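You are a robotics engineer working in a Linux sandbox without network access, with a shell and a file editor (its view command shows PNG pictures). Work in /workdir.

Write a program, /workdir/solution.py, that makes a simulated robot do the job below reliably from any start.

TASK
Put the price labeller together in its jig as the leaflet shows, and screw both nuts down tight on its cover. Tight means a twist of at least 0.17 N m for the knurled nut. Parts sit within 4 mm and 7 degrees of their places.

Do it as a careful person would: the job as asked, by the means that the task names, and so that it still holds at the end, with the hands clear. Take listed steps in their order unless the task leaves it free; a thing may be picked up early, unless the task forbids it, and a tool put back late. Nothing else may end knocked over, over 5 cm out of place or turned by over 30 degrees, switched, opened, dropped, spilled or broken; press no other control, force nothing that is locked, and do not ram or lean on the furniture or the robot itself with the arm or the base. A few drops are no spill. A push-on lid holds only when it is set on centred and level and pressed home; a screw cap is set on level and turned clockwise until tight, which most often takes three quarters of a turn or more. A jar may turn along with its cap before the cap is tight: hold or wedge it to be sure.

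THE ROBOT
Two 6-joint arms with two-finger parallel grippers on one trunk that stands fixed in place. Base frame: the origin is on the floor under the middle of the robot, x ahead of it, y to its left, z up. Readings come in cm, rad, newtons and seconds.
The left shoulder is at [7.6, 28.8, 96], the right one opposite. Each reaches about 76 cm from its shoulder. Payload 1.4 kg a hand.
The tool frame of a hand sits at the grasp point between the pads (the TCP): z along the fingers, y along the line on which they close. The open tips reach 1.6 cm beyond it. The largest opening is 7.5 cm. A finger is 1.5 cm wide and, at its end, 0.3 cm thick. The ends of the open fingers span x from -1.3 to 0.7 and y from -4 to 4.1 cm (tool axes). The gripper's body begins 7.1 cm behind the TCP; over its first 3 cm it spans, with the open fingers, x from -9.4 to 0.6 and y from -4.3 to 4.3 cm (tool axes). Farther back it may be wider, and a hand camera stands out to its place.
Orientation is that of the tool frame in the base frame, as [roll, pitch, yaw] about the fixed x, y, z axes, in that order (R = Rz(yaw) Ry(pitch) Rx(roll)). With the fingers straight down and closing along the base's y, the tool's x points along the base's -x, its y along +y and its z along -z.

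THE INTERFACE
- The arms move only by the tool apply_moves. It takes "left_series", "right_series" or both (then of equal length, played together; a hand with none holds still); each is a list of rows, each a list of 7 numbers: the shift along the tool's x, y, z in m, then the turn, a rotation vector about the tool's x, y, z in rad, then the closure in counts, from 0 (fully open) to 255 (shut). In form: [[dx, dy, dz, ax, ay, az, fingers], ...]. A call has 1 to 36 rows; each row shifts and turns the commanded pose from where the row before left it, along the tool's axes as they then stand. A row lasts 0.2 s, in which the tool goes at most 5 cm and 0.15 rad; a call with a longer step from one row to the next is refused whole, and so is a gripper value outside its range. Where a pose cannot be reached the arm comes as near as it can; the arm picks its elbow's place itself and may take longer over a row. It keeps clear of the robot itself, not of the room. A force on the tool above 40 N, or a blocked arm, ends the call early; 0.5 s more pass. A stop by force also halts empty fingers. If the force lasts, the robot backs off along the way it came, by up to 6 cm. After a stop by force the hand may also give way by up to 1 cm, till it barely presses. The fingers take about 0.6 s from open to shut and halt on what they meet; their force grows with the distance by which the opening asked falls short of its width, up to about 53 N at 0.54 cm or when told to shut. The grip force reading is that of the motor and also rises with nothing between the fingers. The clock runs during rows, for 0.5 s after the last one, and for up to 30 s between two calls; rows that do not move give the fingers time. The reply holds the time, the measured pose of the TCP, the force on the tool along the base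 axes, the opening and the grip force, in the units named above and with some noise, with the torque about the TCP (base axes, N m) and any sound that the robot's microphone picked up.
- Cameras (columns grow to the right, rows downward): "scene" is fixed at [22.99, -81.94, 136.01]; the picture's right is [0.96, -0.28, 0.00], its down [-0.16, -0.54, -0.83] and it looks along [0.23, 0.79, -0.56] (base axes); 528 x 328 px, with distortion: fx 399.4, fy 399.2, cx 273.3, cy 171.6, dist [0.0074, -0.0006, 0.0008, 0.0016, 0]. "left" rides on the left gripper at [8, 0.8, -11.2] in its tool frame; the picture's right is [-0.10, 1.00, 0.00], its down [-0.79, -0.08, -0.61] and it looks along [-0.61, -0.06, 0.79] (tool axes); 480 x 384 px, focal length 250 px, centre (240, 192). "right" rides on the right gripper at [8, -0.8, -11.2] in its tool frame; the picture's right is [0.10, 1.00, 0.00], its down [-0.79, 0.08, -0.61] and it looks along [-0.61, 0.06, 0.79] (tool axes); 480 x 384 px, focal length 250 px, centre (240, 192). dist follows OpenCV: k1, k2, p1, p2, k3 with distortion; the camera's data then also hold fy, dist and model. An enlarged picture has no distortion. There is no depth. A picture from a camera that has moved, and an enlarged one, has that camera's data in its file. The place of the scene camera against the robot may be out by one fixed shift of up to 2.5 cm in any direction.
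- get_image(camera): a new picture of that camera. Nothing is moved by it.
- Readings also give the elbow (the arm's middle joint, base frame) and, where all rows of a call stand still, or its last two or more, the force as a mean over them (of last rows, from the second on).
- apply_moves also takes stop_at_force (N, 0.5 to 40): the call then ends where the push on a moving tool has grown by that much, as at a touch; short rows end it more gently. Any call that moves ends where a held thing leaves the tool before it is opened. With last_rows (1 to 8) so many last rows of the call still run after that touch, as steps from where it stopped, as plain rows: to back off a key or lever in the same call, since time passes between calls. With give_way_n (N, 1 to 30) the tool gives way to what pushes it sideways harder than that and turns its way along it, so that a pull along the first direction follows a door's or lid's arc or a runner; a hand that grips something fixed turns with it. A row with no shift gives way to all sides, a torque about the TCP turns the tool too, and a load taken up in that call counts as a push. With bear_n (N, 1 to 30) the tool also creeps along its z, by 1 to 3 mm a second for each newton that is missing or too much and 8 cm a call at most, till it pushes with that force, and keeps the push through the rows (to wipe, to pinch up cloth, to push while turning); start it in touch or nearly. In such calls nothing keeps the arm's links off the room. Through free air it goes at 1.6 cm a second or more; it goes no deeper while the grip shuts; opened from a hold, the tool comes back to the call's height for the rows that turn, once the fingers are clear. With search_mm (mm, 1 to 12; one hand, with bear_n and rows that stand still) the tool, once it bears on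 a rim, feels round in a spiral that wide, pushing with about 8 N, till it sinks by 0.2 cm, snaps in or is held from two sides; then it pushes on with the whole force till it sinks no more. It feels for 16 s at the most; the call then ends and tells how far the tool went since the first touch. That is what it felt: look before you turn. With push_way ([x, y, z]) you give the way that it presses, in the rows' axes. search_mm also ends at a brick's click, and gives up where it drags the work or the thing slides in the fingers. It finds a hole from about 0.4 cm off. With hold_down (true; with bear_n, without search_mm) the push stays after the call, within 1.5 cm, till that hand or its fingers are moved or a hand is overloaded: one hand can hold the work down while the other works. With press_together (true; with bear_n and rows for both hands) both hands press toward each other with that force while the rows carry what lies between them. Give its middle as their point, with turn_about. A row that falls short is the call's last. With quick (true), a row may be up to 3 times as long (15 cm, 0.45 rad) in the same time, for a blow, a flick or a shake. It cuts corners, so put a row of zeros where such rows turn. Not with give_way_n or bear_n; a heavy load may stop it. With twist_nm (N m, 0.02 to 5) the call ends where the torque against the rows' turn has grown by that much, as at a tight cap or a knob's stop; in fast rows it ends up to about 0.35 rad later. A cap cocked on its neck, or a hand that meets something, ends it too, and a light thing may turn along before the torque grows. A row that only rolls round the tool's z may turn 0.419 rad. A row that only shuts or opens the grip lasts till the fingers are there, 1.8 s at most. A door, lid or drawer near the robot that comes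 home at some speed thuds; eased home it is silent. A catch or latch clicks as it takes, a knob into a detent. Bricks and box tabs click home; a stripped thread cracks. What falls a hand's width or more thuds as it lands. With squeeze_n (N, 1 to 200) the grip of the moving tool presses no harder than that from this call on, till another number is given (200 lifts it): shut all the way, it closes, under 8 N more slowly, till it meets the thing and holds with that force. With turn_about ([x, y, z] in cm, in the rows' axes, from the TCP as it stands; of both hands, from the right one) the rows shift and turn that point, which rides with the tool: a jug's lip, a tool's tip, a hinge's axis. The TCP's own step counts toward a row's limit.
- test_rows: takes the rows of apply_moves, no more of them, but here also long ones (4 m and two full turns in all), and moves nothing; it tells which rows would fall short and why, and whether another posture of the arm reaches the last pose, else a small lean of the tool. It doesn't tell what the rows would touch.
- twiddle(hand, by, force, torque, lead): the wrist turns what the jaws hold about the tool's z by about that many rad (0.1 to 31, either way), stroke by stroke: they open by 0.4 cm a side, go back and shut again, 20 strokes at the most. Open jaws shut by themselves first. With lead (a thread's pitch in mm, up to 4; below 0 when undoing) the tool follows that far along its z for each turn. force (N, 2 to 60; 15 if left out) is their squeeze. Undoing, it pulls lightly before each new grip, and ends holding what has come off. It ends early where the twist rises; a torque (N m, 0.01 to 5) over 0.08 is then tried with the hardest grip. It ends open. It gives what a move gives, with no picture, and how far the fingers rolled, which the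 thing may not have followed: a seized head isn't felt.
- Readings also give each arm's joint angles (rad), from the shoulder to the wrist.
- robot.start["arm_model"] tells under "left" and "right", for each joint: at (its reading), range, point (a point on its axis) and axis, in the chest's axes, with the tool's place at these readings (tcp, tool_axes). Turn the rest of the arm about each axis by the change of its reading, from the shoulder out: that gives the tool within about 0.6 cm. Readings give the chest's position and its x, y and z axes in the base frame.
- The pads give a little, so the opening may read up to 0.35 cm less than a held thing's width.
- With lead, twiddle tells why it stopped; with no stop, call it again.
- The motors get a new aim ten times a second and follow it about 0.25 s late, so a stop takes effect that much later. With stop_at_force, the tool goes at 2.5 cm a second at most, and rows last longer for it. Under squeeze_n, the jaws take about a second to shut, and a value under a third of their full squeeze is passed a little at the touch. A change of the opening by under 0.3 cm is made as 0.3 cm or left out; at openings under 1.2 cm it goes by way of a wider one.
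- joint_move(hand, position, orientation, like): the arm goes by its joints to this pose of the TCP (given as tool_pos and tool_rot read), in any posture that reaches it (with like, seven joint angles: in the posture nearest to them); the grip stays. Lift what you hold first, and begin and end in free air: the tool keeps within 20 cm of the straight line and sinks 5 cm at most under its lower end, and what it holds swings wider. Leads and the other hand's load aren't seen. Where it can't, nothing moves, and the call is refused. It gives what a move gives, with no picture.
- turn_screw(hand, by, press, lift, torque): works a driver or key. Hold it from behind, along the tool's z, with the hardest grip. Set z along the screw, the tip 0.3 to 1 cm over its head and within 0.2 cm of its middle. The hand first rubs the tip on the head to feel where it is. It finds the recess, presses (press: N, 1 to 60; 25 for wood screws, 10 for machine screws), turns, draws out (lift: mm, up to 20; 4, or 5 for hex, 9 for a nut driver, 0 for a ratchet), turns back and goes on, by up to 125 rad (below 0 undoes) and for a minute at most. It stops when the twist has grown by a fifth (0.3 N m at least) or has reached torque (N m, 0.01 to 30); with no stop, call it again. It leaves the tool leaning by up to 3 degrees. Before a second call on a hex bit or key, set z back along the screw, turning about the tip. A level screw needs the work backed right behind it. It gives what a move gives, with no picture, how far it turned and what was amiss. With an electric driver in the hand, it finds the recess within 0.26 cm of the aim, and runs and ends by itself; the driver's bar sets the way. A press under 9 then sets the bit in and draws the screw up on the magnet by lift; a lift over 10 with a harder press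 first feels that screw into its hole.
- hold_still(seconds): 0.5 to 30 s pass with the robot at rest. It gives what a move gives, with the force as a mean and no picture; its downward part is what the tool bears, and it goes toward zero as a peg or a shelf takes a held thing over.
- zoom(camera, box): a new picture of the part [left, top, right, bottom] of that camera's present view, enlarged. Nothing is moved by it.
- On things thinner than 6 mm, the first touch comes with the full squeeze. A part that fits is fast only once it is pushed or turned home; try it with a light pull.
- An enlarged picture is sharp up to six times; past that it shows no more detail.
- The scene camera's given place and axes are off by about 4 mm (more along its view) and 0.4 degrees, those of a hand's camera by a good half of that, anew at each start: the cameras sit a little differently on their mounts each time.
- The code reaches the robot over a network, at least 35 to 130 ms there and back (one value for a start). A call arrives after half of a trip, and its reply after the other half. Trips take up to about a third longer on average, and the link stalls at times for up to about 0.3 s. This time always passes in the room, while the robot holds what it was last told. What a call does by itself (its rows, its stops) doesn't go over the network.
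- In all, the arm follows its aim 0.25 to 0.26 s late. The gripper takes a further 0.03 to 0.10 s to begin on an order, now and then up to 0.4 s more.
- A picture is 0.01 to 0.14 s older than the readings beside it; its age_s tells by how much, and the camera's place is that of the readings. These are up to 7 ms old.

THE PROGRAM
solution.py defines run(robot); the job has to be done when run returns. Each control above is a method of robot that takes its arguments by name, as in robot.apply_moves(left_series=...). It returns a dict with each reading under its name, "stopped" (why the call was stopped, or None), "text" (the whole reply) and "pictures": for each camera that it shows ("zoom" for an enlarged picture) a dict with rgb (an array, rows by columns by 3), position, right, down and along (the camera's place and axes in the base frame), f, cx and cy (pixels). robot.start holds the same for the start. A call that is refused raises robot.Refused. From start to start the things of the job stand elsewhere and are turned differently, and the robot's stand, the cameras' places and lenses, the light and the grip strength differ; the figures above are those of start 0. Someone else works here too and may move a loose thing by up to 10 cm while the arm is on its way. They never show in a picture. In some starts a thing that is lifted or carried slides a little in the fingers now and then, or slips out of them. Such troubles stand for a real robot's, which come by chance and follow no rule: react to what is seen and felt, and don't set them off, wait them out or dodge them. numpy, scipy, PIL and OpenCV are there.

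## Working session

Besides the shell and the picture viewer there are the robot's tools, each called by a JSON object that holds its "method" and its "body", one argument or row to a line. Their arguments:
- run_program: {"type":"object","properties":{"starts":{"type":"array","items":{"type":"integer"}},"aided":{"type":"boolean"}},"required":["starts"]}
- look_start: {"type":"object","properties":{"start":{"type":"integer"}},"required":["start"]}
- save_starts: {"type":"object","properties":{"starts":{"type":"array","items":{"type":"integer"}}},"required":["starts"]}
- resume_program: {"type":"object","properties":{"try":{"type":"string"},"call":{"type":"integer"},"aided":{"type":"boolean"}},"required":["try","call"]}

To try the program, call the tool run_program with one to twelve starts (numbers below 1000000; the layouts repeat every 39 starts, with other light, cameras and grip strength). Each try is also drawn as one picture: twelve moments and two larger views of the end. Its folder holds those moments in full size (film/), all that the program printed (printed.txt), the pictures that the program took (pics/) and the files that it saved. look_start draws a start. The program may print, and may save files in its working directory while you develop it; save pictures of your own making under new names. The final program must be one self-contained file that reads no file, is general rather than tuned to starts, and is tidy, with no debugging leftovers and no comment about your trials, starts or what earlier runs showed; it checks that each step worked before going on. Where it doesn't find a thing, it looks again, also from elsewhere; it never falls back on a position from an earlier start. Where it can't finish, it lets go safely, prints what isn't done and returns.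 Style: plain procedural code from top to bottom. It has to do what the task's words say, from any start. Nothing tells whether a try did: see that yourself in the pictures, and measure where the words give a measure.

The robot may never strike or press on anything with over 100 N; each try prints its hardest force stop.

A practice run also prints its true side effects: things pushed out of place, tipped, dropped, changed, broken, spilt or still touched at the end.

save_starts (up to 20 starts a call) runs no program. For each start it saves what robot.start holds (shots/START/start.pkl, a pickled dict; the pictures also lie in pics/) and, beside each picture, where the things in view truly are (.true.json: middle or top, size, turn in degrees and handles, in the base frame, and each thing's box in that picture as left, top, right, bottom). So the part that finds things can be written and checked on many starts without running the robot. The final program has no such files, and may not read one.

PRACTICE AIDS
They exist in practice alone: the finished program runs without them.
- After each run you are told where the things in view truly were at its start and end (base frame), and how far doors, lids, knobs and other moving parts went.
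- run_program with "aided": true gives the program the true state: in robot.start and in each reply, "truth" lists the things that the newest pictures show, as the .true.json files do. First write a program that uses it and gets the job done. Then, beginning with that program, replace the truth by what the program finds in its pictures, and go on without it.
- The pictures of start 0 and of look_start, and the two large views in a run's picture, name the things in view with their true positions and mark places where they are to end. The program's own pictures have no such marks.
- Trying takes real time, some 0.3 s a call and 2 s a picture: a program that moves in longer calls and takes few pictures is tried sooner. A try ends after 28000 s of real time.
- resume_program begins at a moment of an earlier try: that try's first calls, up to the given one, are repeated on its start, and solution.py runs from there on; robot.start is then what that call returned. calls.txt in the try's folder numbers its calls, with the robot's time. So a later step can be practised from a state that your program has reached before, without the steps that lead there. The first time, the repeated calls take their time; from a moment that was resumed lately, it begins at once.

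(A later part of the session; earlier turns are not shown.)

{"method": "run_program", "body": {
  "starts": [20,21,22,23,24,25,26,27,28,29]
}}

```text
start 20: the program ran to its end; ended at 1737 s after 815 calls; force stops 0; side effects: none; picture: runs/039_start20/film.png
truly, at the start (base frame, cm): label roll middle [42.8, 32.5, 75.5], turned -90.0 degrees; feed wheel middle [25.0, 8.0, 75.0], turned -65.0 degrees; ink roller middle [30.5, 6.0, 75.0], turned -171.0 degrees; print head middle [44.2, 19.5, 75.9], turned 1.0 degrees; return spring middle [50.9, 9.1, 75.2], turned 91.0 degrees; squeeze lever middle [34.7, 23.5, 75.8], turned -148.0 degrees; labeller cover middle [41.7, -44.4, 76.1], turned -8.0 degrees; knurled nut middle [56.9, -15.7, 74.6], turned -98.0 degrees; knurled nut middle [30.7, -4.9, 74.6], turned 107.0 degrees; labeller case middle [46.2, -8.9, 77.3], turned -90.0 degrees; labeller jig middle [46.0, -9.0, 75.2], turned -90.0 degrees; labeller parts board middle [43.6, 20.0, 75.2], turned -91.0 degrees; cover board middle [42.2, -41.1, 74.8], turned -98.0 degrees; labeller leaflet middle [73.0, -13.2, 87.3], turned -87.0 degrees
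truly, at the end (base frame, cm): print head middle [47.3, -1.3, 76.8], turned -90.0 degrees; return spring middle [47.6, -14.4, 77.3], turned 90.0 degrees; squeeze lever middle [42.5, -13.7, 76.7], turned -89.0 degrees; labeller cover middle [46.1, -9.0, 78.4], turned -90.0 degrees; knurled nut middle [47.6, -19.2, 79.0], turned -92.0 degrees; knurled nut middle [49.6, 1.6, 79.0], turned 119.0 degrees; cover board middle [42.2, -41.1, 74.8], turned -98.0 degrees; bleach ticket middle [48.6, 52.2, 77.1], turned -90.0 degrees; toilet cleaner ticket middle [53.4, 52.2, 77.1], turned -90.0 degrees; bathroom cleaner ticket middle [48.6, 61.8, 77.1], turned -90.0 degrees; labeller parts board middle [43.6, 20.0, 75.2], turned -91.0 degrees; ticket board middle [51.0, 57.0, 75.0], turned -90.0 degrees; cistern block box middle [56.0, -58.5, 78.1], turned -86.0 degrees; floor cleaner ticket middle [53.4, 61.8, 77.1], turned -90.0 degrees; small toilet cleaner bottle middle [61.6, 45.1, 82.9], turned 78.0 degrees; small floor cleaner bottle middle [61.6, 54.0, 82.9], turned -100.0 degrees
truly, parts that move: yellow display tray left inner wall turns from 90 (shut) to 0 (open) degrees: 0 at the start, 0 to 0 on the way, 0 at the end; yellow display tray left wall top turns from 90 (shut) to 0 (open) degrees: 0 at the start, 0 to 0 on the way, 0 at the end; yellow display tray left front ear turns from 90 (shut) to 0 (open) degrees: 0 at the start, 0 to 0 on the way, 0 at the end; yellow display tray left back ear turns from 90 (shut) to 0 (open) degrees: 0 at the start, 0 to 0 on the way, 0 at the end; yellow display tray left outer wall turns from 90 (shut) to 0 (open) degrees: 0 at the start, 0 to 0 on the way, 0 at the end
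The labeller is put together and both nuts are tight.

start 21: the program ran to its end; ended at 1826 s after 854 calls; force stops 0; side effects: none; picture: runs/039_start21/film.png
truly, at the start (base frame, cm): label roll middle [42.7, 4.5, 75.6], turned -54.0 degrees; feed wheel middle [60.8, 18.9, 75.8], turned -118.0 degrees; ink roller middle [38.5, -8.6, 75.0], turned 105.0 degrees; print head middle [54.7, 14.2, 75.9], turned 132.0 degrees; return spring middle [33.5, 18.6, 74.6], turned 71.0 degrees; squeeze lever middle [33.9, 0.2, 75.0], turned -108.0 degrees; labeller cover middle [53.1, -48.6, 76.1], turned 2.0 degrees; knurled nut middle [36.1, -26.9, 74.6], turned -113.0 degrees; knurled nut middle [36.5, -16.8, 74.6], turned -155.0 degrees; labeller jig middle [56.0, -14.0, 75.2], turned -90.0 degrees; labeller case middle [56.2, -13.9, 77.3], turned -90.0 degrees; labeller parts board middle [53.5, 16.0, 75.2], turned -90.0 degrees; cover board middle [53.1, -45.3, 74.8], turned -88.0 degrees
truly, at the end (base frame, cm): label roll middle [57.6, -12.3, 76.8], turned 14.0 degrees; feed wheel middle [53.4, -8.8, 76.7], turned -128.0 degrees; ink roller middle [53.3, -4.7, 76.7], turned 97.0 degrees; print head middle [57.3, -6.3, 76.8], turned -89.0 degrees; squeeze lever middle [52.4, -18.8, 76.7], turned -90.0 degrees; labeller cover middle [56.2, -13.9, 78.4], turned -90.0 degrees; knurled nut middle [57.6, -24.2, 79.0], turned -117.0 degrees; knurled nut middle [59.5, -3.4, 79.0], turned -161.0 degrees; cover board middle [53.1, -45.3, 74.8], turned -88.0 degrees; bathroom cleaner ticket middle [58.6, 56.8, 77.1], turned -90.0 degrees
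truly, parts that move: yellow display tray left inner wall turns from 90 (shut) to 0 (open) degrees: 0 at the start, 0 to 0 on the way, 0 at the end; yellow display tray left back ear turns from 90 (shut) to 0 (open) degrees: 0 at the start, 0 to 0 on the way, 0 at the end; yellow display tray left wall top turns from 90 (shut) to 0 (open) degrees: 0 at the start, 0 to 0 on the way, 0 at the end; yellow display tray left outer wall turns from 90 (shut) to 0 (open) degrees: 0 at the start, 0 to 0 on the way, 0 at the end; yellow display tray left front ear turns from 90 (shut) to 0 (open) degrees: 0 at the start, 0 to 0 on the way, 0 at the end
The labeller is put together and both nuts are tight.

start 22: the program ran to its end; ended at 1907 s after 942 calls; force stops 0; side effects: none; picture: runs/039_start22/film.png
truly, at the start (base frame, cm): label roll middle [61.5, 26.9, 75.9], turned -147.0 degrees; feed wheel middle [72.3, 19.5, 75.0], turned -168.0 degrees; ink roller middle [38.4, -2.2, 75.0], turned 82.0 degrees; print head middle [52.8, 23.6, 75.9], turned 149.0 degrees; return spring middle [35.9, 5.8, 74.6], turned 7.0 degrees; squeeze lever middle [35.6, 18.7, 75.5], turned 39.0 degrees; labeller cover middle [53.7, -43.2, 76.1], turned 2.0 degrees; knurled nut middle [51.2, -33.2, 75.4], turned 132.0 degrees; knurled nut middle [54.3, -26.9, 74.6], turned 30.0 degrees; bleach ticket middle [58.6, 52.2, 77.1], turned -90.0 degrees; labeller jig middle [56.0, -9.0, 75.2], turned -90.0 degrees; labeller case middle [56.2, -8.9, 77.3], turned -90.0 degrees; labeller parts board middle [53.0, 18.8, 75.2], turned -90.0 degrees; toilet cleaner ticket middle [63.4, 52.2, 77.1], turned -90.0 degrees; ticket board middle [61.0, 57.0, 75.0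], turned -90.0 degrees; cover board middle [51.4, -39.7, 74.8], turned -88.0 degrees
truly, at the end (base frame, cm): label roll middle [57.6, -7.4, 76.8], turned -105.0 degrees; feed wheel middle [53.4, -3.8, 76.7], turned 179.0 degrees; ink roller middle [53.4, 0.2, 76.7], turned 33.0 degrees; print head middle [57.4, -1.4, 76.8], turned -90.0 degrees; return spring middle [57.6, -14.5, 77.3], turned 90.0 degrees; squeeze lever middle [52.5, -13.9, 76.7], turned -89.0 degrees; labeller cover middle [56.2, -9.0, 78.4], turned -90.0 degrees; knurled nut middle [57.6, -19.3, 79.0], turned 134.0 degrees; knurled nut middle [59.6, 1.5, 79.0], turned 51.0 degrees; cover board middle [51.4, -39.7, 74.8], turned -88.0 degrees
truly, parts that move: yellow display tray left inner wall turns from 90 (shut) to 0 (open) degrees: 0 at the start, 0 to 0 on the way, 0 at the end; yellow display tray left back ear turns from 90 (shut) to 0 (open) degrees: 0 at the start, 0 to 0 on the way, 0 at the end; yellow display tray left outer wall turns from 90 (shut) to 0 (open) degrees: 0 at the start, 0 to 0 on the way, 0 at the end; yellow display tray left wall top turns from 90 (shut) to 0 (open) degrees: 0 at the start, 0 to 0 on the way, 0 at the end; yellow display tray left front ear turns from 90 (shut) to 0 (open) degrees: 0 at the start, 0 to 0 on the way, 0 at the end
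The labeller is put together and both nuts are tight.

start 23: the program ran to its end; ended at 1710 s after 823 calls; force stops 0; side effects: none; picture: runs/039_start23/film.png
truly, at the start (base frame, cm): label roll middle [45.0, 18.2, 75.9], turned 40.0 degrees; feed wheel middle [40.4, 37.5, 75.0], turned -112.0 degrees; ink roller middle [59.1, 19.4, 75.8], turned 175.0 degrees; print head middle [43.8, 28.3, 75.9], turned 87.0 degrees; return spring middle [40.3, 32.3, 75.4], turned -175.0 degrees; squeeze lever middle [32.5, 27.3, 75.8], turned -62.0 degrees; labeller cover middle [47.6, -34.3, 76.1], turned 2.0 degrees; knurled nut middle [47.5, -24.4, 75.4], turned 30.0 degrees; knurled nut middle [44.7, -46.3, 74.6], turned 81.0 degrees; labeller jig middle [51.0, -4.0, 75.2], turned -90.0 degrees; labeller case middle [51.2, -3.9, 77.3], turned -90.0 degrees; labeller parts board middle [45.3, 23.7, 75.2], turned -92.0 degrees; cover board middle [47.6, -31.0, 74.8], turned -88.0 degrees
truly, at the end (base frame, cm): label roll middle [52.6, -2.2, 76.8], turned 30.0 degrees; ink roller middle [48.4, 5.4, 76.7], turned 157.0 degrees; print head middle [52.4, 3.8, 76.8], turned -90.0 degrees; squeeze lever middle [47.4, -8.7, 76.7], turned -90.0 degrees; labeller cover middle [51.2, -3.9, 78.4], turned -90.0 degrees; knurled nut middle [54.6, 6.7, 79.0], turned 42.0 degrees; knurled nut middle [52.6, -14.1, 79.0], turned 116.0 degrees; cover board middle [47.6, -31.0, 74.8], turned -88.0 degrees; labeller parts board middle [45.3, 23.7, 75.2], turned -92.0 degrees; bleach ticket middle [53.6, 57.2, 77.1], turned -90.0 degrees; toilet cleaner ticket middle [58.4, 57.2, 77.1], turned -90.0 degrees; cistern block box middle [61.0, -53.5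, 78.1], turned -86.0 degrees; ticket board middle [56.0, 62.0, 75.0], turned -90.0 degrees
truly, parts that move: yellow display tray left inner wall turns from 90 (shut) to 0 (open) degrees: 0 at the start, 0 to 0 on the way, 0 at the end; yellow display tray left back ear turns from 90 (shut) to 0 (open) degrees: 0 at the start, 0 to 0 on the way, 0 at the end; yellow display tray left wall top turns from 90 (shut) to 0 (open) degrees: 0 at the start, 0 to 0 on the way, 0 at the end; yellow display tray left outer wall turns from 90 (shut) to 0 (open) degrees: 0 at the start, 0 to 0 on the way, 0 at the end; yellow display tray left front ear turns from 90 (shut) to 0 (open) degrees: 0 at the start, 0 to 0 on the way, 0 at the end
The labeller is put together and both nuts are tight.

start 24: the program ran to its end; ended at 1678 s after 783 calls; force stops 0; side effects: none; picture: runs/039_start24/film.png
truly, at the start (base frame, cm): label roll middle [40.5, 32.6, 75.6], turned 30.0 degrees; ink roller middle [31.9, -4.3, 75.0], turned -168.0 degrees; print head middle [42.9, 19.2, 75.9], turned -108.0 degrees; return spring middle [37.8, 8.0, 74.6], turned 144.0 degrees; squeeze lever middle [24.4, 22.1, 75.0], turned 104.0 degrees; labeller cover middle [36.8, -38.5, 76.1], turned 180.0 degrees; knurled nut middle [57.6, -20.4, 74.6], turned 145.0 degrees; knurled nut middle [51.3, -38.8, 75.4], turned 0.0 degrees; cover board middle [42.1, -37.2, 74.8], turned -91.0 degrees; labeller jig middle [46.0, -9.0, 75.2], turned -90.0 degrees; labeller parts board middle [43.5, 21.0, 75.2], turned -90.0 degrees; labeller case middle [46.2, -8.9, 77.3], turned -90.0 degrees; labeller leaflet middle [72.4, -13.8, 87.3], turned -94.0 degrees
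truly, at the end (base frame, cm): feed wheel middle [43.3, -3.7, 76.7], turned -154.0 degrees; print head middle [47.4, -1.2, 76.8], turned -90.0 degrees; return spring middle [47.6, -14.4, 77.3], turned -90.0 degrees; squeeze lever middle [42.4, -13.8, 76.7], turned -90.0 degrees; labeller cover middle [46.1, -8.9, 78.4], turned -89.0 degrees; knurled nut middle [49.5, 1.7, 79.0], turned 154.0 degrees; knurled nut middle [47.6, -19.2, 79.0], turned 7.0 degrees; cover board middle [42.1, -37.2, 74.8], turned -91.0 degrees; bleach ticket middle [48.6, 52.2, 77.1], turned -90.0 degrees; toilet cleaner ticket middle [53.4, 52.2, 77.1], turned -90.0 degrees; bathroom cleaner ticket middle [48.6, 61.8, 77.1], turned -90.0 degrees; labeller parts board middle [43.5, 21.0, 75.2], turned -90.0 degrees; ticket board middle [51.0, 57.0, 75.0], turned -90.0 degrees; small toilet cleaner bottle middle [61.6, 45.1, 82.9], turned 78.0 degrees; floor cleaner ticket middle [53.4, 61.8, 77.1], turned -90.0 degrees; small floor cleaner bottle middle [61.6, 54.0, 82.9], turned -100.0 degrees
truly, parts that move: yellow display tray left inner wall turns from 90 (shut) to 0 (open) degrees: 0 at the start, 0 to 0 on the way, 0 at the end; yellow display tray left wall top turns from 90 (shut) to 0 (open) degrees: 0 at the start, 0 to 0 on the way, 0 at the end; yellow display tray left outer wall turns from 90 (shut) to 0 (open) degrees: 0 at the start, 0 to 0 on the way, 0 at the end; yellow display tray left back ear turns from 90 (shut) to 0 (open) degrees: 0 at the start, 0 to 0 on the way, 0 at the end; yellow display tray left front ear turns from 90 (shut) to 0 (open) degrees: 0 at the start, 0 to 0 on the way, 0 at the end
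The labeller is put together and both nuts are tight.

start 25: the program ran to its end; ended at 1850 s after 875 calls; force stops 0; side effects: none; picture: runs/039_start25/film.png
truly, at the start (base frame, cm): label roll middle [49.5, 31.8, 75.9], turned 154.0 degrees; feed wheel middle [66.5, -4.0, 75.0], turned -20.0 degrees; ink roller middle [67.4, 12.5, 75.0], turned 68.0 degrees; print head middle [51.8, 22.8, 75.9], turned 172.0 degrees; return spring middle [35.5, 26.9, 74.6], turned -142.0 degrees; squeeze lever middle [45.9, 16.4, 75.8], turned 165.0 degrees; labeller cover middle [52.3, -35.7, 76.1], turned -1.0 degrees; knurled nut middle [43.9, -3.2, 74.6], turned 14.0 degrees; knurled nut middle [38.3, -3.9, 74.6], turned 28.0 degrees; labeller parts board middle [53.5, 26.0, 75.2], turned -90.0 degrees; cover board middle [52.5, -32.4, 74.8], turned -91.0 degrees; labeller case middle [56.2, -3.9, 77.3], turned -90.0 degrees; labeller jig middle [56.0, -4.0, 75.2], turned -90.0 degrees
truly, at the end (base frame, cm): label roll middle [57.7, -2.4, 76.8], turned 92.0 degrees; feed wheel middle [53.5, 1.2, 76.7], turned -27.0 degrees; print head middle [57.4, 3.7, 76.8], turned -90.0 degrees; squeeze lever middle [52.7, -8.8, 76.7], turned -87.0 degrees; labeller cover middle [56.2, -4.1, 78.4], turned -90.0 degrees; knurled nut middle [59.6, 6.5, 79.0], turned 45.0 degrees; knurled nut middle [57.6, -14.3, 79.0], turned 11.0 degrees; cover board middle [52.5, -32.4, 74.8], turned -91.0 degrees; labeller parts board middle [53.5, 26.0, 75.2], turned -90.0 degrees
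truly, parts that move: yellow display tray left inner wall turns from 90 (shut) to 0 (open) degrees: 0 at the start, 0 to 0 on the way, 0 at the end; yellow display tray left front ear turns from 90 (shut) to 0 (open) degrees: 0 at the start, 0 to 0 on the way, 0 at the end; yellow display tray left outer wall turns from 90 (shut) to 0 (open) degrees: 0 at the start, 0 to 0 on the way, 0 at the end; yellow display tray left back ear turns from 90 (shut) to 0 (open) degrees: 0 at the start, 0 to 0 on the way, 0 at the end; yellow display tray left wall top turns from 90 (shut) to 0 (open) degrees: 0 at the start, 0 to 0 on the way, 0 at the end
The labeller is put together and both nuts are tight.

start 26: the program ran to its end; ended at 1809 s after 859 calls; force stops 0; side effects: none; picture: runs/039_start26/film.png
truly, at the start (base frame, cm): label roll middle [69.2, 21.4, 75.9], turned 170.0 degrees; feed wheel middle [43.1, 14.1, 75.8], turned -33.0 degrees; ink roller middle [44.3, -14.4, 75.0], turned -179.0 degrees; print head middle [53.0, 25.9, 75.9], turned 77.0 degrees; return spring middle [34.6, 22.0, 74.6], turned -16.0 degrees; squeeze lever middle [38.8, 1.2, 75.0], turned 41.0 degrees; labeller cover middle [47.4, -41.9, 76.1], turned 166.0 degrees; knurled nut middle [40.8, -23.0, 74.6], turned -127.0 degrees; knurled nut middle [39.9, -15.2, 74.6], turned -27.0 degrees; labeller jig middle [56.0, -9.0, 75.2], turned -90.0 degrees; labeller case middle [56.2, -8.9, 77.3], turned -90.0 degrees; bleach ticket middle [58.6, 52.2, 77.1], turned -90.0 degrees; labeller parts board middle [53.8, 24.2, 75.2], turned -88.0 degrees; bathroom cleaner ticket middle [58.6, 61.8, 77.1], turned -90.0 degrees; toilet cleaner ticket middle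 [63.4, 52.2, 77.1], turned -90.0 degrees; ticket board middle [61.0, 57.0, 75.0], turned -90.0 degrees
truly, at the end (base frame, cm): label roll middle [57.6, -7.2, 76.8], turned 151.0 degrees; feed wheel middle [53.3, -3.6, 76.7], turned -75.0 degrees; ink roller middle [53.3, 0.3, 76.7], turned 179.0 degrees; print head middle [57.3, -1.2, 76.8], turned -90.0 degrees; squeeze lever middle [52.5, -13.7, 76.7], turned -89.0 degrees; labeller cover middle [56.2, -9.0, 78.4], turned -90.0 degrees; knurled nut middle [57.6, -19.2, 79.0], turned -141.0 degrees; knurled nut middle [59.5, 1.7, 79.0], turned -20.0 degrees; cover board middle [53.5, -39.0, 74.8], turned -90.0 degrees; bleach ticket middle [58.6, 52.2, 77.1], turned -90.0 degrees; labeller parts board middle [53.8, 24.2, 75.2], turned -88.0 degrees; bathroom cleaner ticket middle [58.6, 61.8, 77.1], turned -90.0 degrees
truly, parts that move: yellow display tray left inner wall turns from 90 (shut) to 0 (open) degrees: 0 at the start, 0 to 0 on the way, 0 at the end; yellow display tray left wall top turns from 90 (shut) to 0 (open) degrees: 0 at the start, 0 to 0 on the way, 0 at the end; yellow display tray left front ear turns from 90 (shut) to 0 (open) degrees: 0 at the start, 0 to 0 on the way, 0 at the end; yellow display tray left outer wall turns from 90 (shut) to 0 (open) degrees: 0 at the start, 0 to 0 on the way, 0 at the end
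The labeller is put together and both nuts are tight.

start 27: the program ran to its end; ended at 1654 s after 794 calls; force stops 0; side effects: none; picture: runs/039_start27/film.png
truly, at the start (base frame, cm): label roll middle [36.0, 22.3, 75.9], turned 100.0 degrees; feed wheel middle [46.8, 25.9, 75.8], turned 84.0 degrees; ink roller middle [40.8, 9.9, 75.0], turned 149.0 degrees; print head middle [50.0, 35.5, 75.9], turned -90.0 degrees; return spring middle [30.8, 34.3, 74.6], turned -129.0 degrees; squeeze lever middle [35.4, 42.4, 75.0], turned 2.0 degrees; labeller cover middle [46.6, -32.7, 76.1], turned -5.0 degrees; knurled nut middle [36.1, -1.1, 74.6], turned -101.0 degrees; knurled nut middle [54.2, -19.2, 75.1], turned -123.0 degrees; labeller parts board middle [48.5, 31.0, 75.2], turned -90.0 degrees; labeller case middle [51.2, 1.1, 77.3], turned -90.0 degrees; labeller jig middle [51.0, 1.0, 75.2], turned -90.0 degrees; cover board middle [46.9, -29.4, 74.8], turned -95.0 degrees
truly, at the end (base frame, cm): feed wheel middle [48.4, 6.4, 76.7], turned 62.0 degrees; ink roller middle [48.4, 10.4, 76.7], turned 155.0 degrees; print head middle [52.4, 8.7, 76.8], turned -91.0 degrees; squeeze lever middle [47.5, -3.7, 76.7], turned -89.0 degrees; labeller cover middle [51.2, 1.0, 78.4], turned -90.0 degrees; knurled nut middle [54.7, 11.6, 79.0], turned -98.0 degrees; knurled nut middle [52.5, -9.2, 79.0], turned 163.0 degrees; labeller parts board middle [48.5, 31.0, 75.2], turned -90.0 degrees; cover board middle [46.9, -29.4, 74.8], turned -95.0 degrees; cistern block box middle [61.0, -48.5, 78.1], turned -86.0 degrees
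truly, parts that move: yellow display tray left inner wall turns from 90 (shut) to 0 (open) degrees: 0 at the start, 0 to 0 on the way, 0 at the end; yellow display tray left outer wall turns from 90 (shut) to 0 (open) degrees: 0 at the start, 0 to 0 on the way, 0 at the end; yellow display tray left front ear turns from 90 (shut) to 0 (open) degrees: 0 at the start, 0 to 0 on the way, 0 at the end; yellow display tray left back ear turns from 90 (shut) to 0 (open) degrees: 0 at the start, 0 to 0 on the way, 0 at the end; yellow display tray left wall top turns from 90 (shut) to 0 (open) degrees: 0 at the start, 0 to 0 on the way, 0 at the end
The labeller is put together and both nuts are tight.

start 28: the program ran to its end; ended at 1830 s after 887 calls; force stops 0; side effects: none; picture: runs/039_start28/film.png
truly, at the start (base frame, cm): label roll middle [41.8, 35.5, 75.9], turned 178.0 degrees; feed wheel middle [43.0, 5.2, 75.0], turned -157.0 degrees; ink roller middle [62.0, 27.5, 75.8], turned -179.0 degrees; print head middle [55.0, 29.8, 75.9], turned -68.0 degrees; return spring middle [50.1, 20.9, 75.4], turned 97.0 degrees; squeeze lever middle [42.5, 19.2, 75.7], turned 52.0 degrees; labeller cover middle [49.0, -40.0, 76.1], turned -78.0 degrees; knurled nut middle [40.8, 0.1, 74.6], turned 70.0 degrees; knurled nut middle [63.2, -31.5, 75.4], turned 20.0 degrees; labeller jig middle [56.0, -4.0, 75.2], turned -90.0 degrees; labeller case middle [56.2, -3.9, 77.3], turned -90.0 degrees; cover board middle [49.2, -37.8, 74.8], turned -92.0 degrees; bleach ticket middle [58.6, 57.2, 77.1], turned -90.0 degrees; labeller parts board middle [56.0, 29.5, 75.2], turned -90.0 degrees; toilet cleaner ticket middle [63.4, 57.2, 77.1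], turned -90.0 degrees; ticket board middle [61.0, 62.0, 75.0], turned -90.0 degrees
truly, at the end (base frame, cm): feed wheel middle [53.4, 1.3, 76.7], turned -131.0 degrees; ink roller middle [53.3, 5.2, 76.7], turned 158.0 degrees; print head middle [57.3, 3.6, 76.8], turned -90.0 degrees; return spring middle [57.6, -9.5, 77.3], turned 90.0 degrees; squeeze lever middle [52.5, -8.9, 76.7], turned -89.0 degrees; labeller cover middle [56.2, -3.9, 78.4], turned -90.0 degrees; knurled nut middle [59.6, 6.6, 79.0], turned 76.0 degrees; knurled nut middle [57.6, -14.2, 79.0], turned 23.0 degrees; cover board middle [49.2, -37.8, 74.8], turned -92.0 degrees; labeller parts board middle [56.0, 29.5, 75.2], turned -90.0 degrees; bleach ticket middle [58.6, 57.2, 77.1], turned -90.0 degrees
truly, parts that move: yellow display tray left inner wall turns from 90 (shut) to 0 (open) degrees: 0 at the start, 0 to 0 on the way, 0 at the end; yellow display tray left outer wall turns from 90 (shut) to 0 (open) degrees: 0 at the start, 0 to 0 on the way, 0 at the end; yellow display tray left back ear turns from 90 (shut) to 0 (open) degrees: 0 at the start, 0 to 0 on the way, 0 at the end; yellow display tray left wall top turns from 90 (shut) to 0 (open) degrees: 0 at the start, 0 to 0 on the way, 0 at the end; yellow display tray left front ear turns from 90 (shut) to 0 (open) degrees: 0 at the start, 0 to 0 on the way, 0 at the end
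The labeller is put together and both nuts are tight.

start 29: the program ran to its end; ended at 715 s after 336 calls; force stops 0; side effects: none; picture: runs/039_start29/film.png
truly, at the start (base frame, cm): label roll middle [37.4, 15.6, 75.1], turned 169.0 degrees; feed wheel middle [40.4, 42.1, 75.4], turned 1.0 degrees; ink roller middle [50.5, 17.8, 75.0], turned 130.0 degrees; print head middle [45.4, 27.2, 75.9], turned -59.0 degrees; return spring middle [34.7, -0.1, 74.6], turned 66.0 degrees; squeeze lever middle [36.3, 31.9, 75.8], turned 178.0 degrees; labeller cover middle [47.0, -30.6, 76.1], turned 6.0 degrees; knurled nut middle [39.9, -41.6, 74.6], turned -24.0 degrees; knurled nut middle [40.5, -18.8, 75.4], turned -53.0 degrees; cover board middle [46.7, -27.3, 74.8], turned -84.0 degrees; labeller case middle [51.2, 1.1, 77.3], turned -90.0 degrees; labeller jig middle [51.0, 1.0, 75.2], turned -90.0 degrees; labeller parts board middle [48.5, 31.0, 75.2], turned -90.0 degrees
truly, at the end (base frame, cm): label roll middle [37.4, 15.6, 75.1], turned 169.0 degrees; feed wheel middle [40.4, 42.1, 75.4], turned 1.0 degrees; ink roller middle [50.5, 17.8, 75.0], turned 130.0 degrees; print head middle [41.4, 36.7, 75.8], turned 108.0 degrees; return spring middle [34.7, -0.1, 74.6], turned 66.0 degrees; squeeze lever middle [36.3, 31.9, 75.8], turned 178.0 degrees; labeller cover middle [47.0, -30.6, 76.1], turned 6.0 degrees; knurled nut middle [39.9, -41.6, 74.6], turned -24.0 degrees; knurled nut middle [40.5, -18.8, 75.4], turned -53.0 degrees; labeller parts board middle [48.5, 31.0, 75.2], turned -90.0 degrees; cover board middle [46.7, -27.3, 74.8], turned -84.0 degrees; cistern block box middle [61.0, -48.5, 78.1],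 turned -86.0 degrees
truly, parts that move: yellow display tray left inner wall turns from 90 (shut) to 0 (open) degrees: 0 at the start, 0 to 0 on the way, 0 at the end; yellow display tray left outer wall turns from 90 (shut) to 0 (open) degrees: 0 at the start, 0 to 0 on the way, 0 at the end; yellow display tray left back ear turns from 90 (shut) to 0 (open) degrees: 0 at the start, 0 to 0 on the way, 0 at the end; yellow display tray left wall top turns from 90 (shut) to 0 (open) degrees: 0 at the start, 0 to 0 on the way, 0 at the end; yellow display tray left front ear turns from 90 (shut) to 0 (open) degrees: 0 at the start, 0 to 0 on the way, 0 at the end
Not done: the print head is not in its place, and the later steps are not done.
```

```bash
cd /workdir; ls; ls runs/039_start29; md5sum solution.py /tmp/final1.py; cat runs/039_start29/printed.txt; wc -l src/*.py
```

```text
__pycache__
build.sh
cal0.pkl
cal1.pkl
case1.pkl
case2.pkl
casefit.py
dev.py
dev_drop.py
dev_full.py
devboot.py
e1.py
e2.py
e3.py
ev.sh
harness.py
kin.py
lg.sh
lib.py
mont.py
partfit.py
pics
pl.py
plot.py
runs
shots
solution.py
src
start0
sub.py
sv.py
t1.py
t10.py
t11.py
t12.py
t13.py
t14.py
t15.py
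t16.py
t17.py
t2.py
t20.py
t21.py
t22.py
t23.py
t24.py
t25.py
t26.py
t3.py
t30.py
t31.py
t32.py
t33.py
t34.py
t35.py
t36.py
t37.py
t38.py
t39.py
t4.py
t40.py
t41.py
t42.py
t43.py
t44.py
t45.py
t5.py
t50.py
t51.py
t52.py
t53.py
t54.py
t55.py
t56.py
t57.py
t58.py
t6.py
t7.py
t8.py
t9.py
tr.py
vis.py
vv.py
x.py
calls.txt
film
film.png
pics
printed.txt
solution.py
78c107fe19f0b8ef9f0427564dd4073d  solution.py
78c107fe19f0b8ef9f0427564dd4073d  /tmp/final1.py
Not done: the print head is not in its place, and the later steps are not done.
   211 src/a_geometry.py
   211 src/b_shapes.py
   154 src/c_fit.py
    38 src/c_room.py
   316 src/d_arm.py
   123 src/e_jig.py
   545 src/f_find.py
   280 src/g_plan.py
   327 src/h_do.py
   116 src/i_nuts.py
    43 src/y_scene.py
    58 src/z_run.py
  2422 total
```

```bash
cd /workdir; cut -c1-220 runs/039_start29/calls.txt | head -150
```

```text
1 0.8 s joint_move
2 3.5 s apply_moves
3 4.3 s joint_move
4 7.0 s apply_moves
5 10.8 s apply_moves
6 10.8 s get_image
7 11.3 s zoom
8 13.3 s apply_moves
9 13.4 s zoom
10 15.9 s apply_moves
11 16.0 s zoom
12 18.5 s apply_moves
13 18.6 s zoom
14 20.0 s apply_moves
15 20.1 s zoom
16 22.3 s apply_moves
17 22.4 s zoom
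18 25.4 s apply_moves
19 25.4 s zoom
20 28.4 s apply_moves
21 28.4 s zoom
22 32.6 s apply_moves
23 32.6 s zoom
24 36.7 s apply_moves
25 36.8 s zoom
26 39.4 s apply_moves
27 39.4 s zoom
28 43.5 s apply_moves
29 43.6 s zoom
30 47.4 s apply_moves
31 47.4 s get_image
32 47.8 s zoom
33 49.9 s apply_moves
34 50.0 s zoom
35 52.6 s apply_moves
36 52.6 s zoom
37 55.2 s apply_moves
38 55.2 s zoom
39 56.6 s apply_moves
40 56.7 s zoom
41 59.0 s apply_moves
42 59.1 s zoom
43 62.1 s apply_moves
44 62.1 s zoom
45 64.9 s apply_moves
46 65.0 s zoom
47 69.2 s apply_moves
48 69.2 s zoom
49 73.3 s apply_moves
50 73.4 s zoom
51 75.8 s apply_moves
52 75.8 s zoom
53 80.4 s apply_moves
54 80.5 s zoom
55 82.2 s apply_moves
56 86.0 s apply_moves
57 86.0 s get_image
58 88.8 s apply_moves
59 88.8 s zoom
60 91.3 s apply_moves
61 92.8 s apply_moves
62 95.2 s apply_moves
63 95.2 s zoom
64 98.2 s apply_moves
65 98.2 s zoom
66 99.1 s zoom
67 102.8 s apply_moves
68 102.8 s zoom
69 103.6 s zoom
70 107.2 s apply_moves
71 107.3 s zoom
72 108.1 s zoom
73 111.8 s apply_moves
74 111.9 s zoom
75 112.2 s zoom
76 115.5 s apply_moves
77 115.6 s zoom
78 116.2 s zoom
79 119.6 s apply_moves
80 119.6 s zoom
81 120.5 s zoom
82 123.5 s apply_moves
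83 123.6 s zoom
84 124.4 s zoom
85 127.6 s apply_moves
86 127.7 s zoom
87 128.5 s zoom
88 131.6 s apply_moves
89 131.6 s zoom
90 132.5 s zoom
91 136.5 s apply_moves
92 136.5 s zoom
93 137.4 s zoom
94 142.3 s apply_moves
95 146.4 s apply_moves
96 146.5 s zoom
97 147.3 s zoom
98 151.1 s apply_moves
99 151.2 s zoom
100 151.9 s zoom
101 155.6 s apply_moves
102 155.7 s zoom
103 156.4 s zoom
104 160.3 s apply_moves
105 160.4 s zoom
106 161.0 s zoom
107 164.8 s apply_moves
108 164.8 s zoom
109 165.5 s zoom
110 169.6 s apply_moves
111 169.6 s zoom
112 170.4 s zoom
113 173.7 s apply_moves
114 173.8 s zoom
115 174.5 s zoom
116 178.2 s apply_moves
117 178.2 s zoom
118 179.0 s zoom
119 182.4 s apply_moves
120 182.4 s zoom
121 183.2 s zoom
122 186.9 s apply_moves
123 187.0 s zoom
124 187.8 s zoom
125 192.6 s apply_moves
126 196.4 s apply_moves
127 196.4 s zoom
128 200.0 s apply_moves
129 200.0 s zoom
130 204.1 s apply_moves
131 204.1 s zoom
132 207.7 s apply_moves
133 207.7 s zoom
134 213.7 s apply_moves
135 213.7 s zoom
136 217.3 s apply_moves
137 217.3 s zoom
138 221.8 s apply_moves
139 224.4 s apply_moves
140 224.4 s zoom
141 228.0 s apply_moves
142 228.0 s zoom
143 235.3 s apply_moves
144 235.4 s zoom
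145 238.9 s apply_moves
146 239.0 s zoom
147 243.1 s apply_moves
148 243.1 s zoom
149 246.7 s apply_moves
150 246.7 s zoom
```

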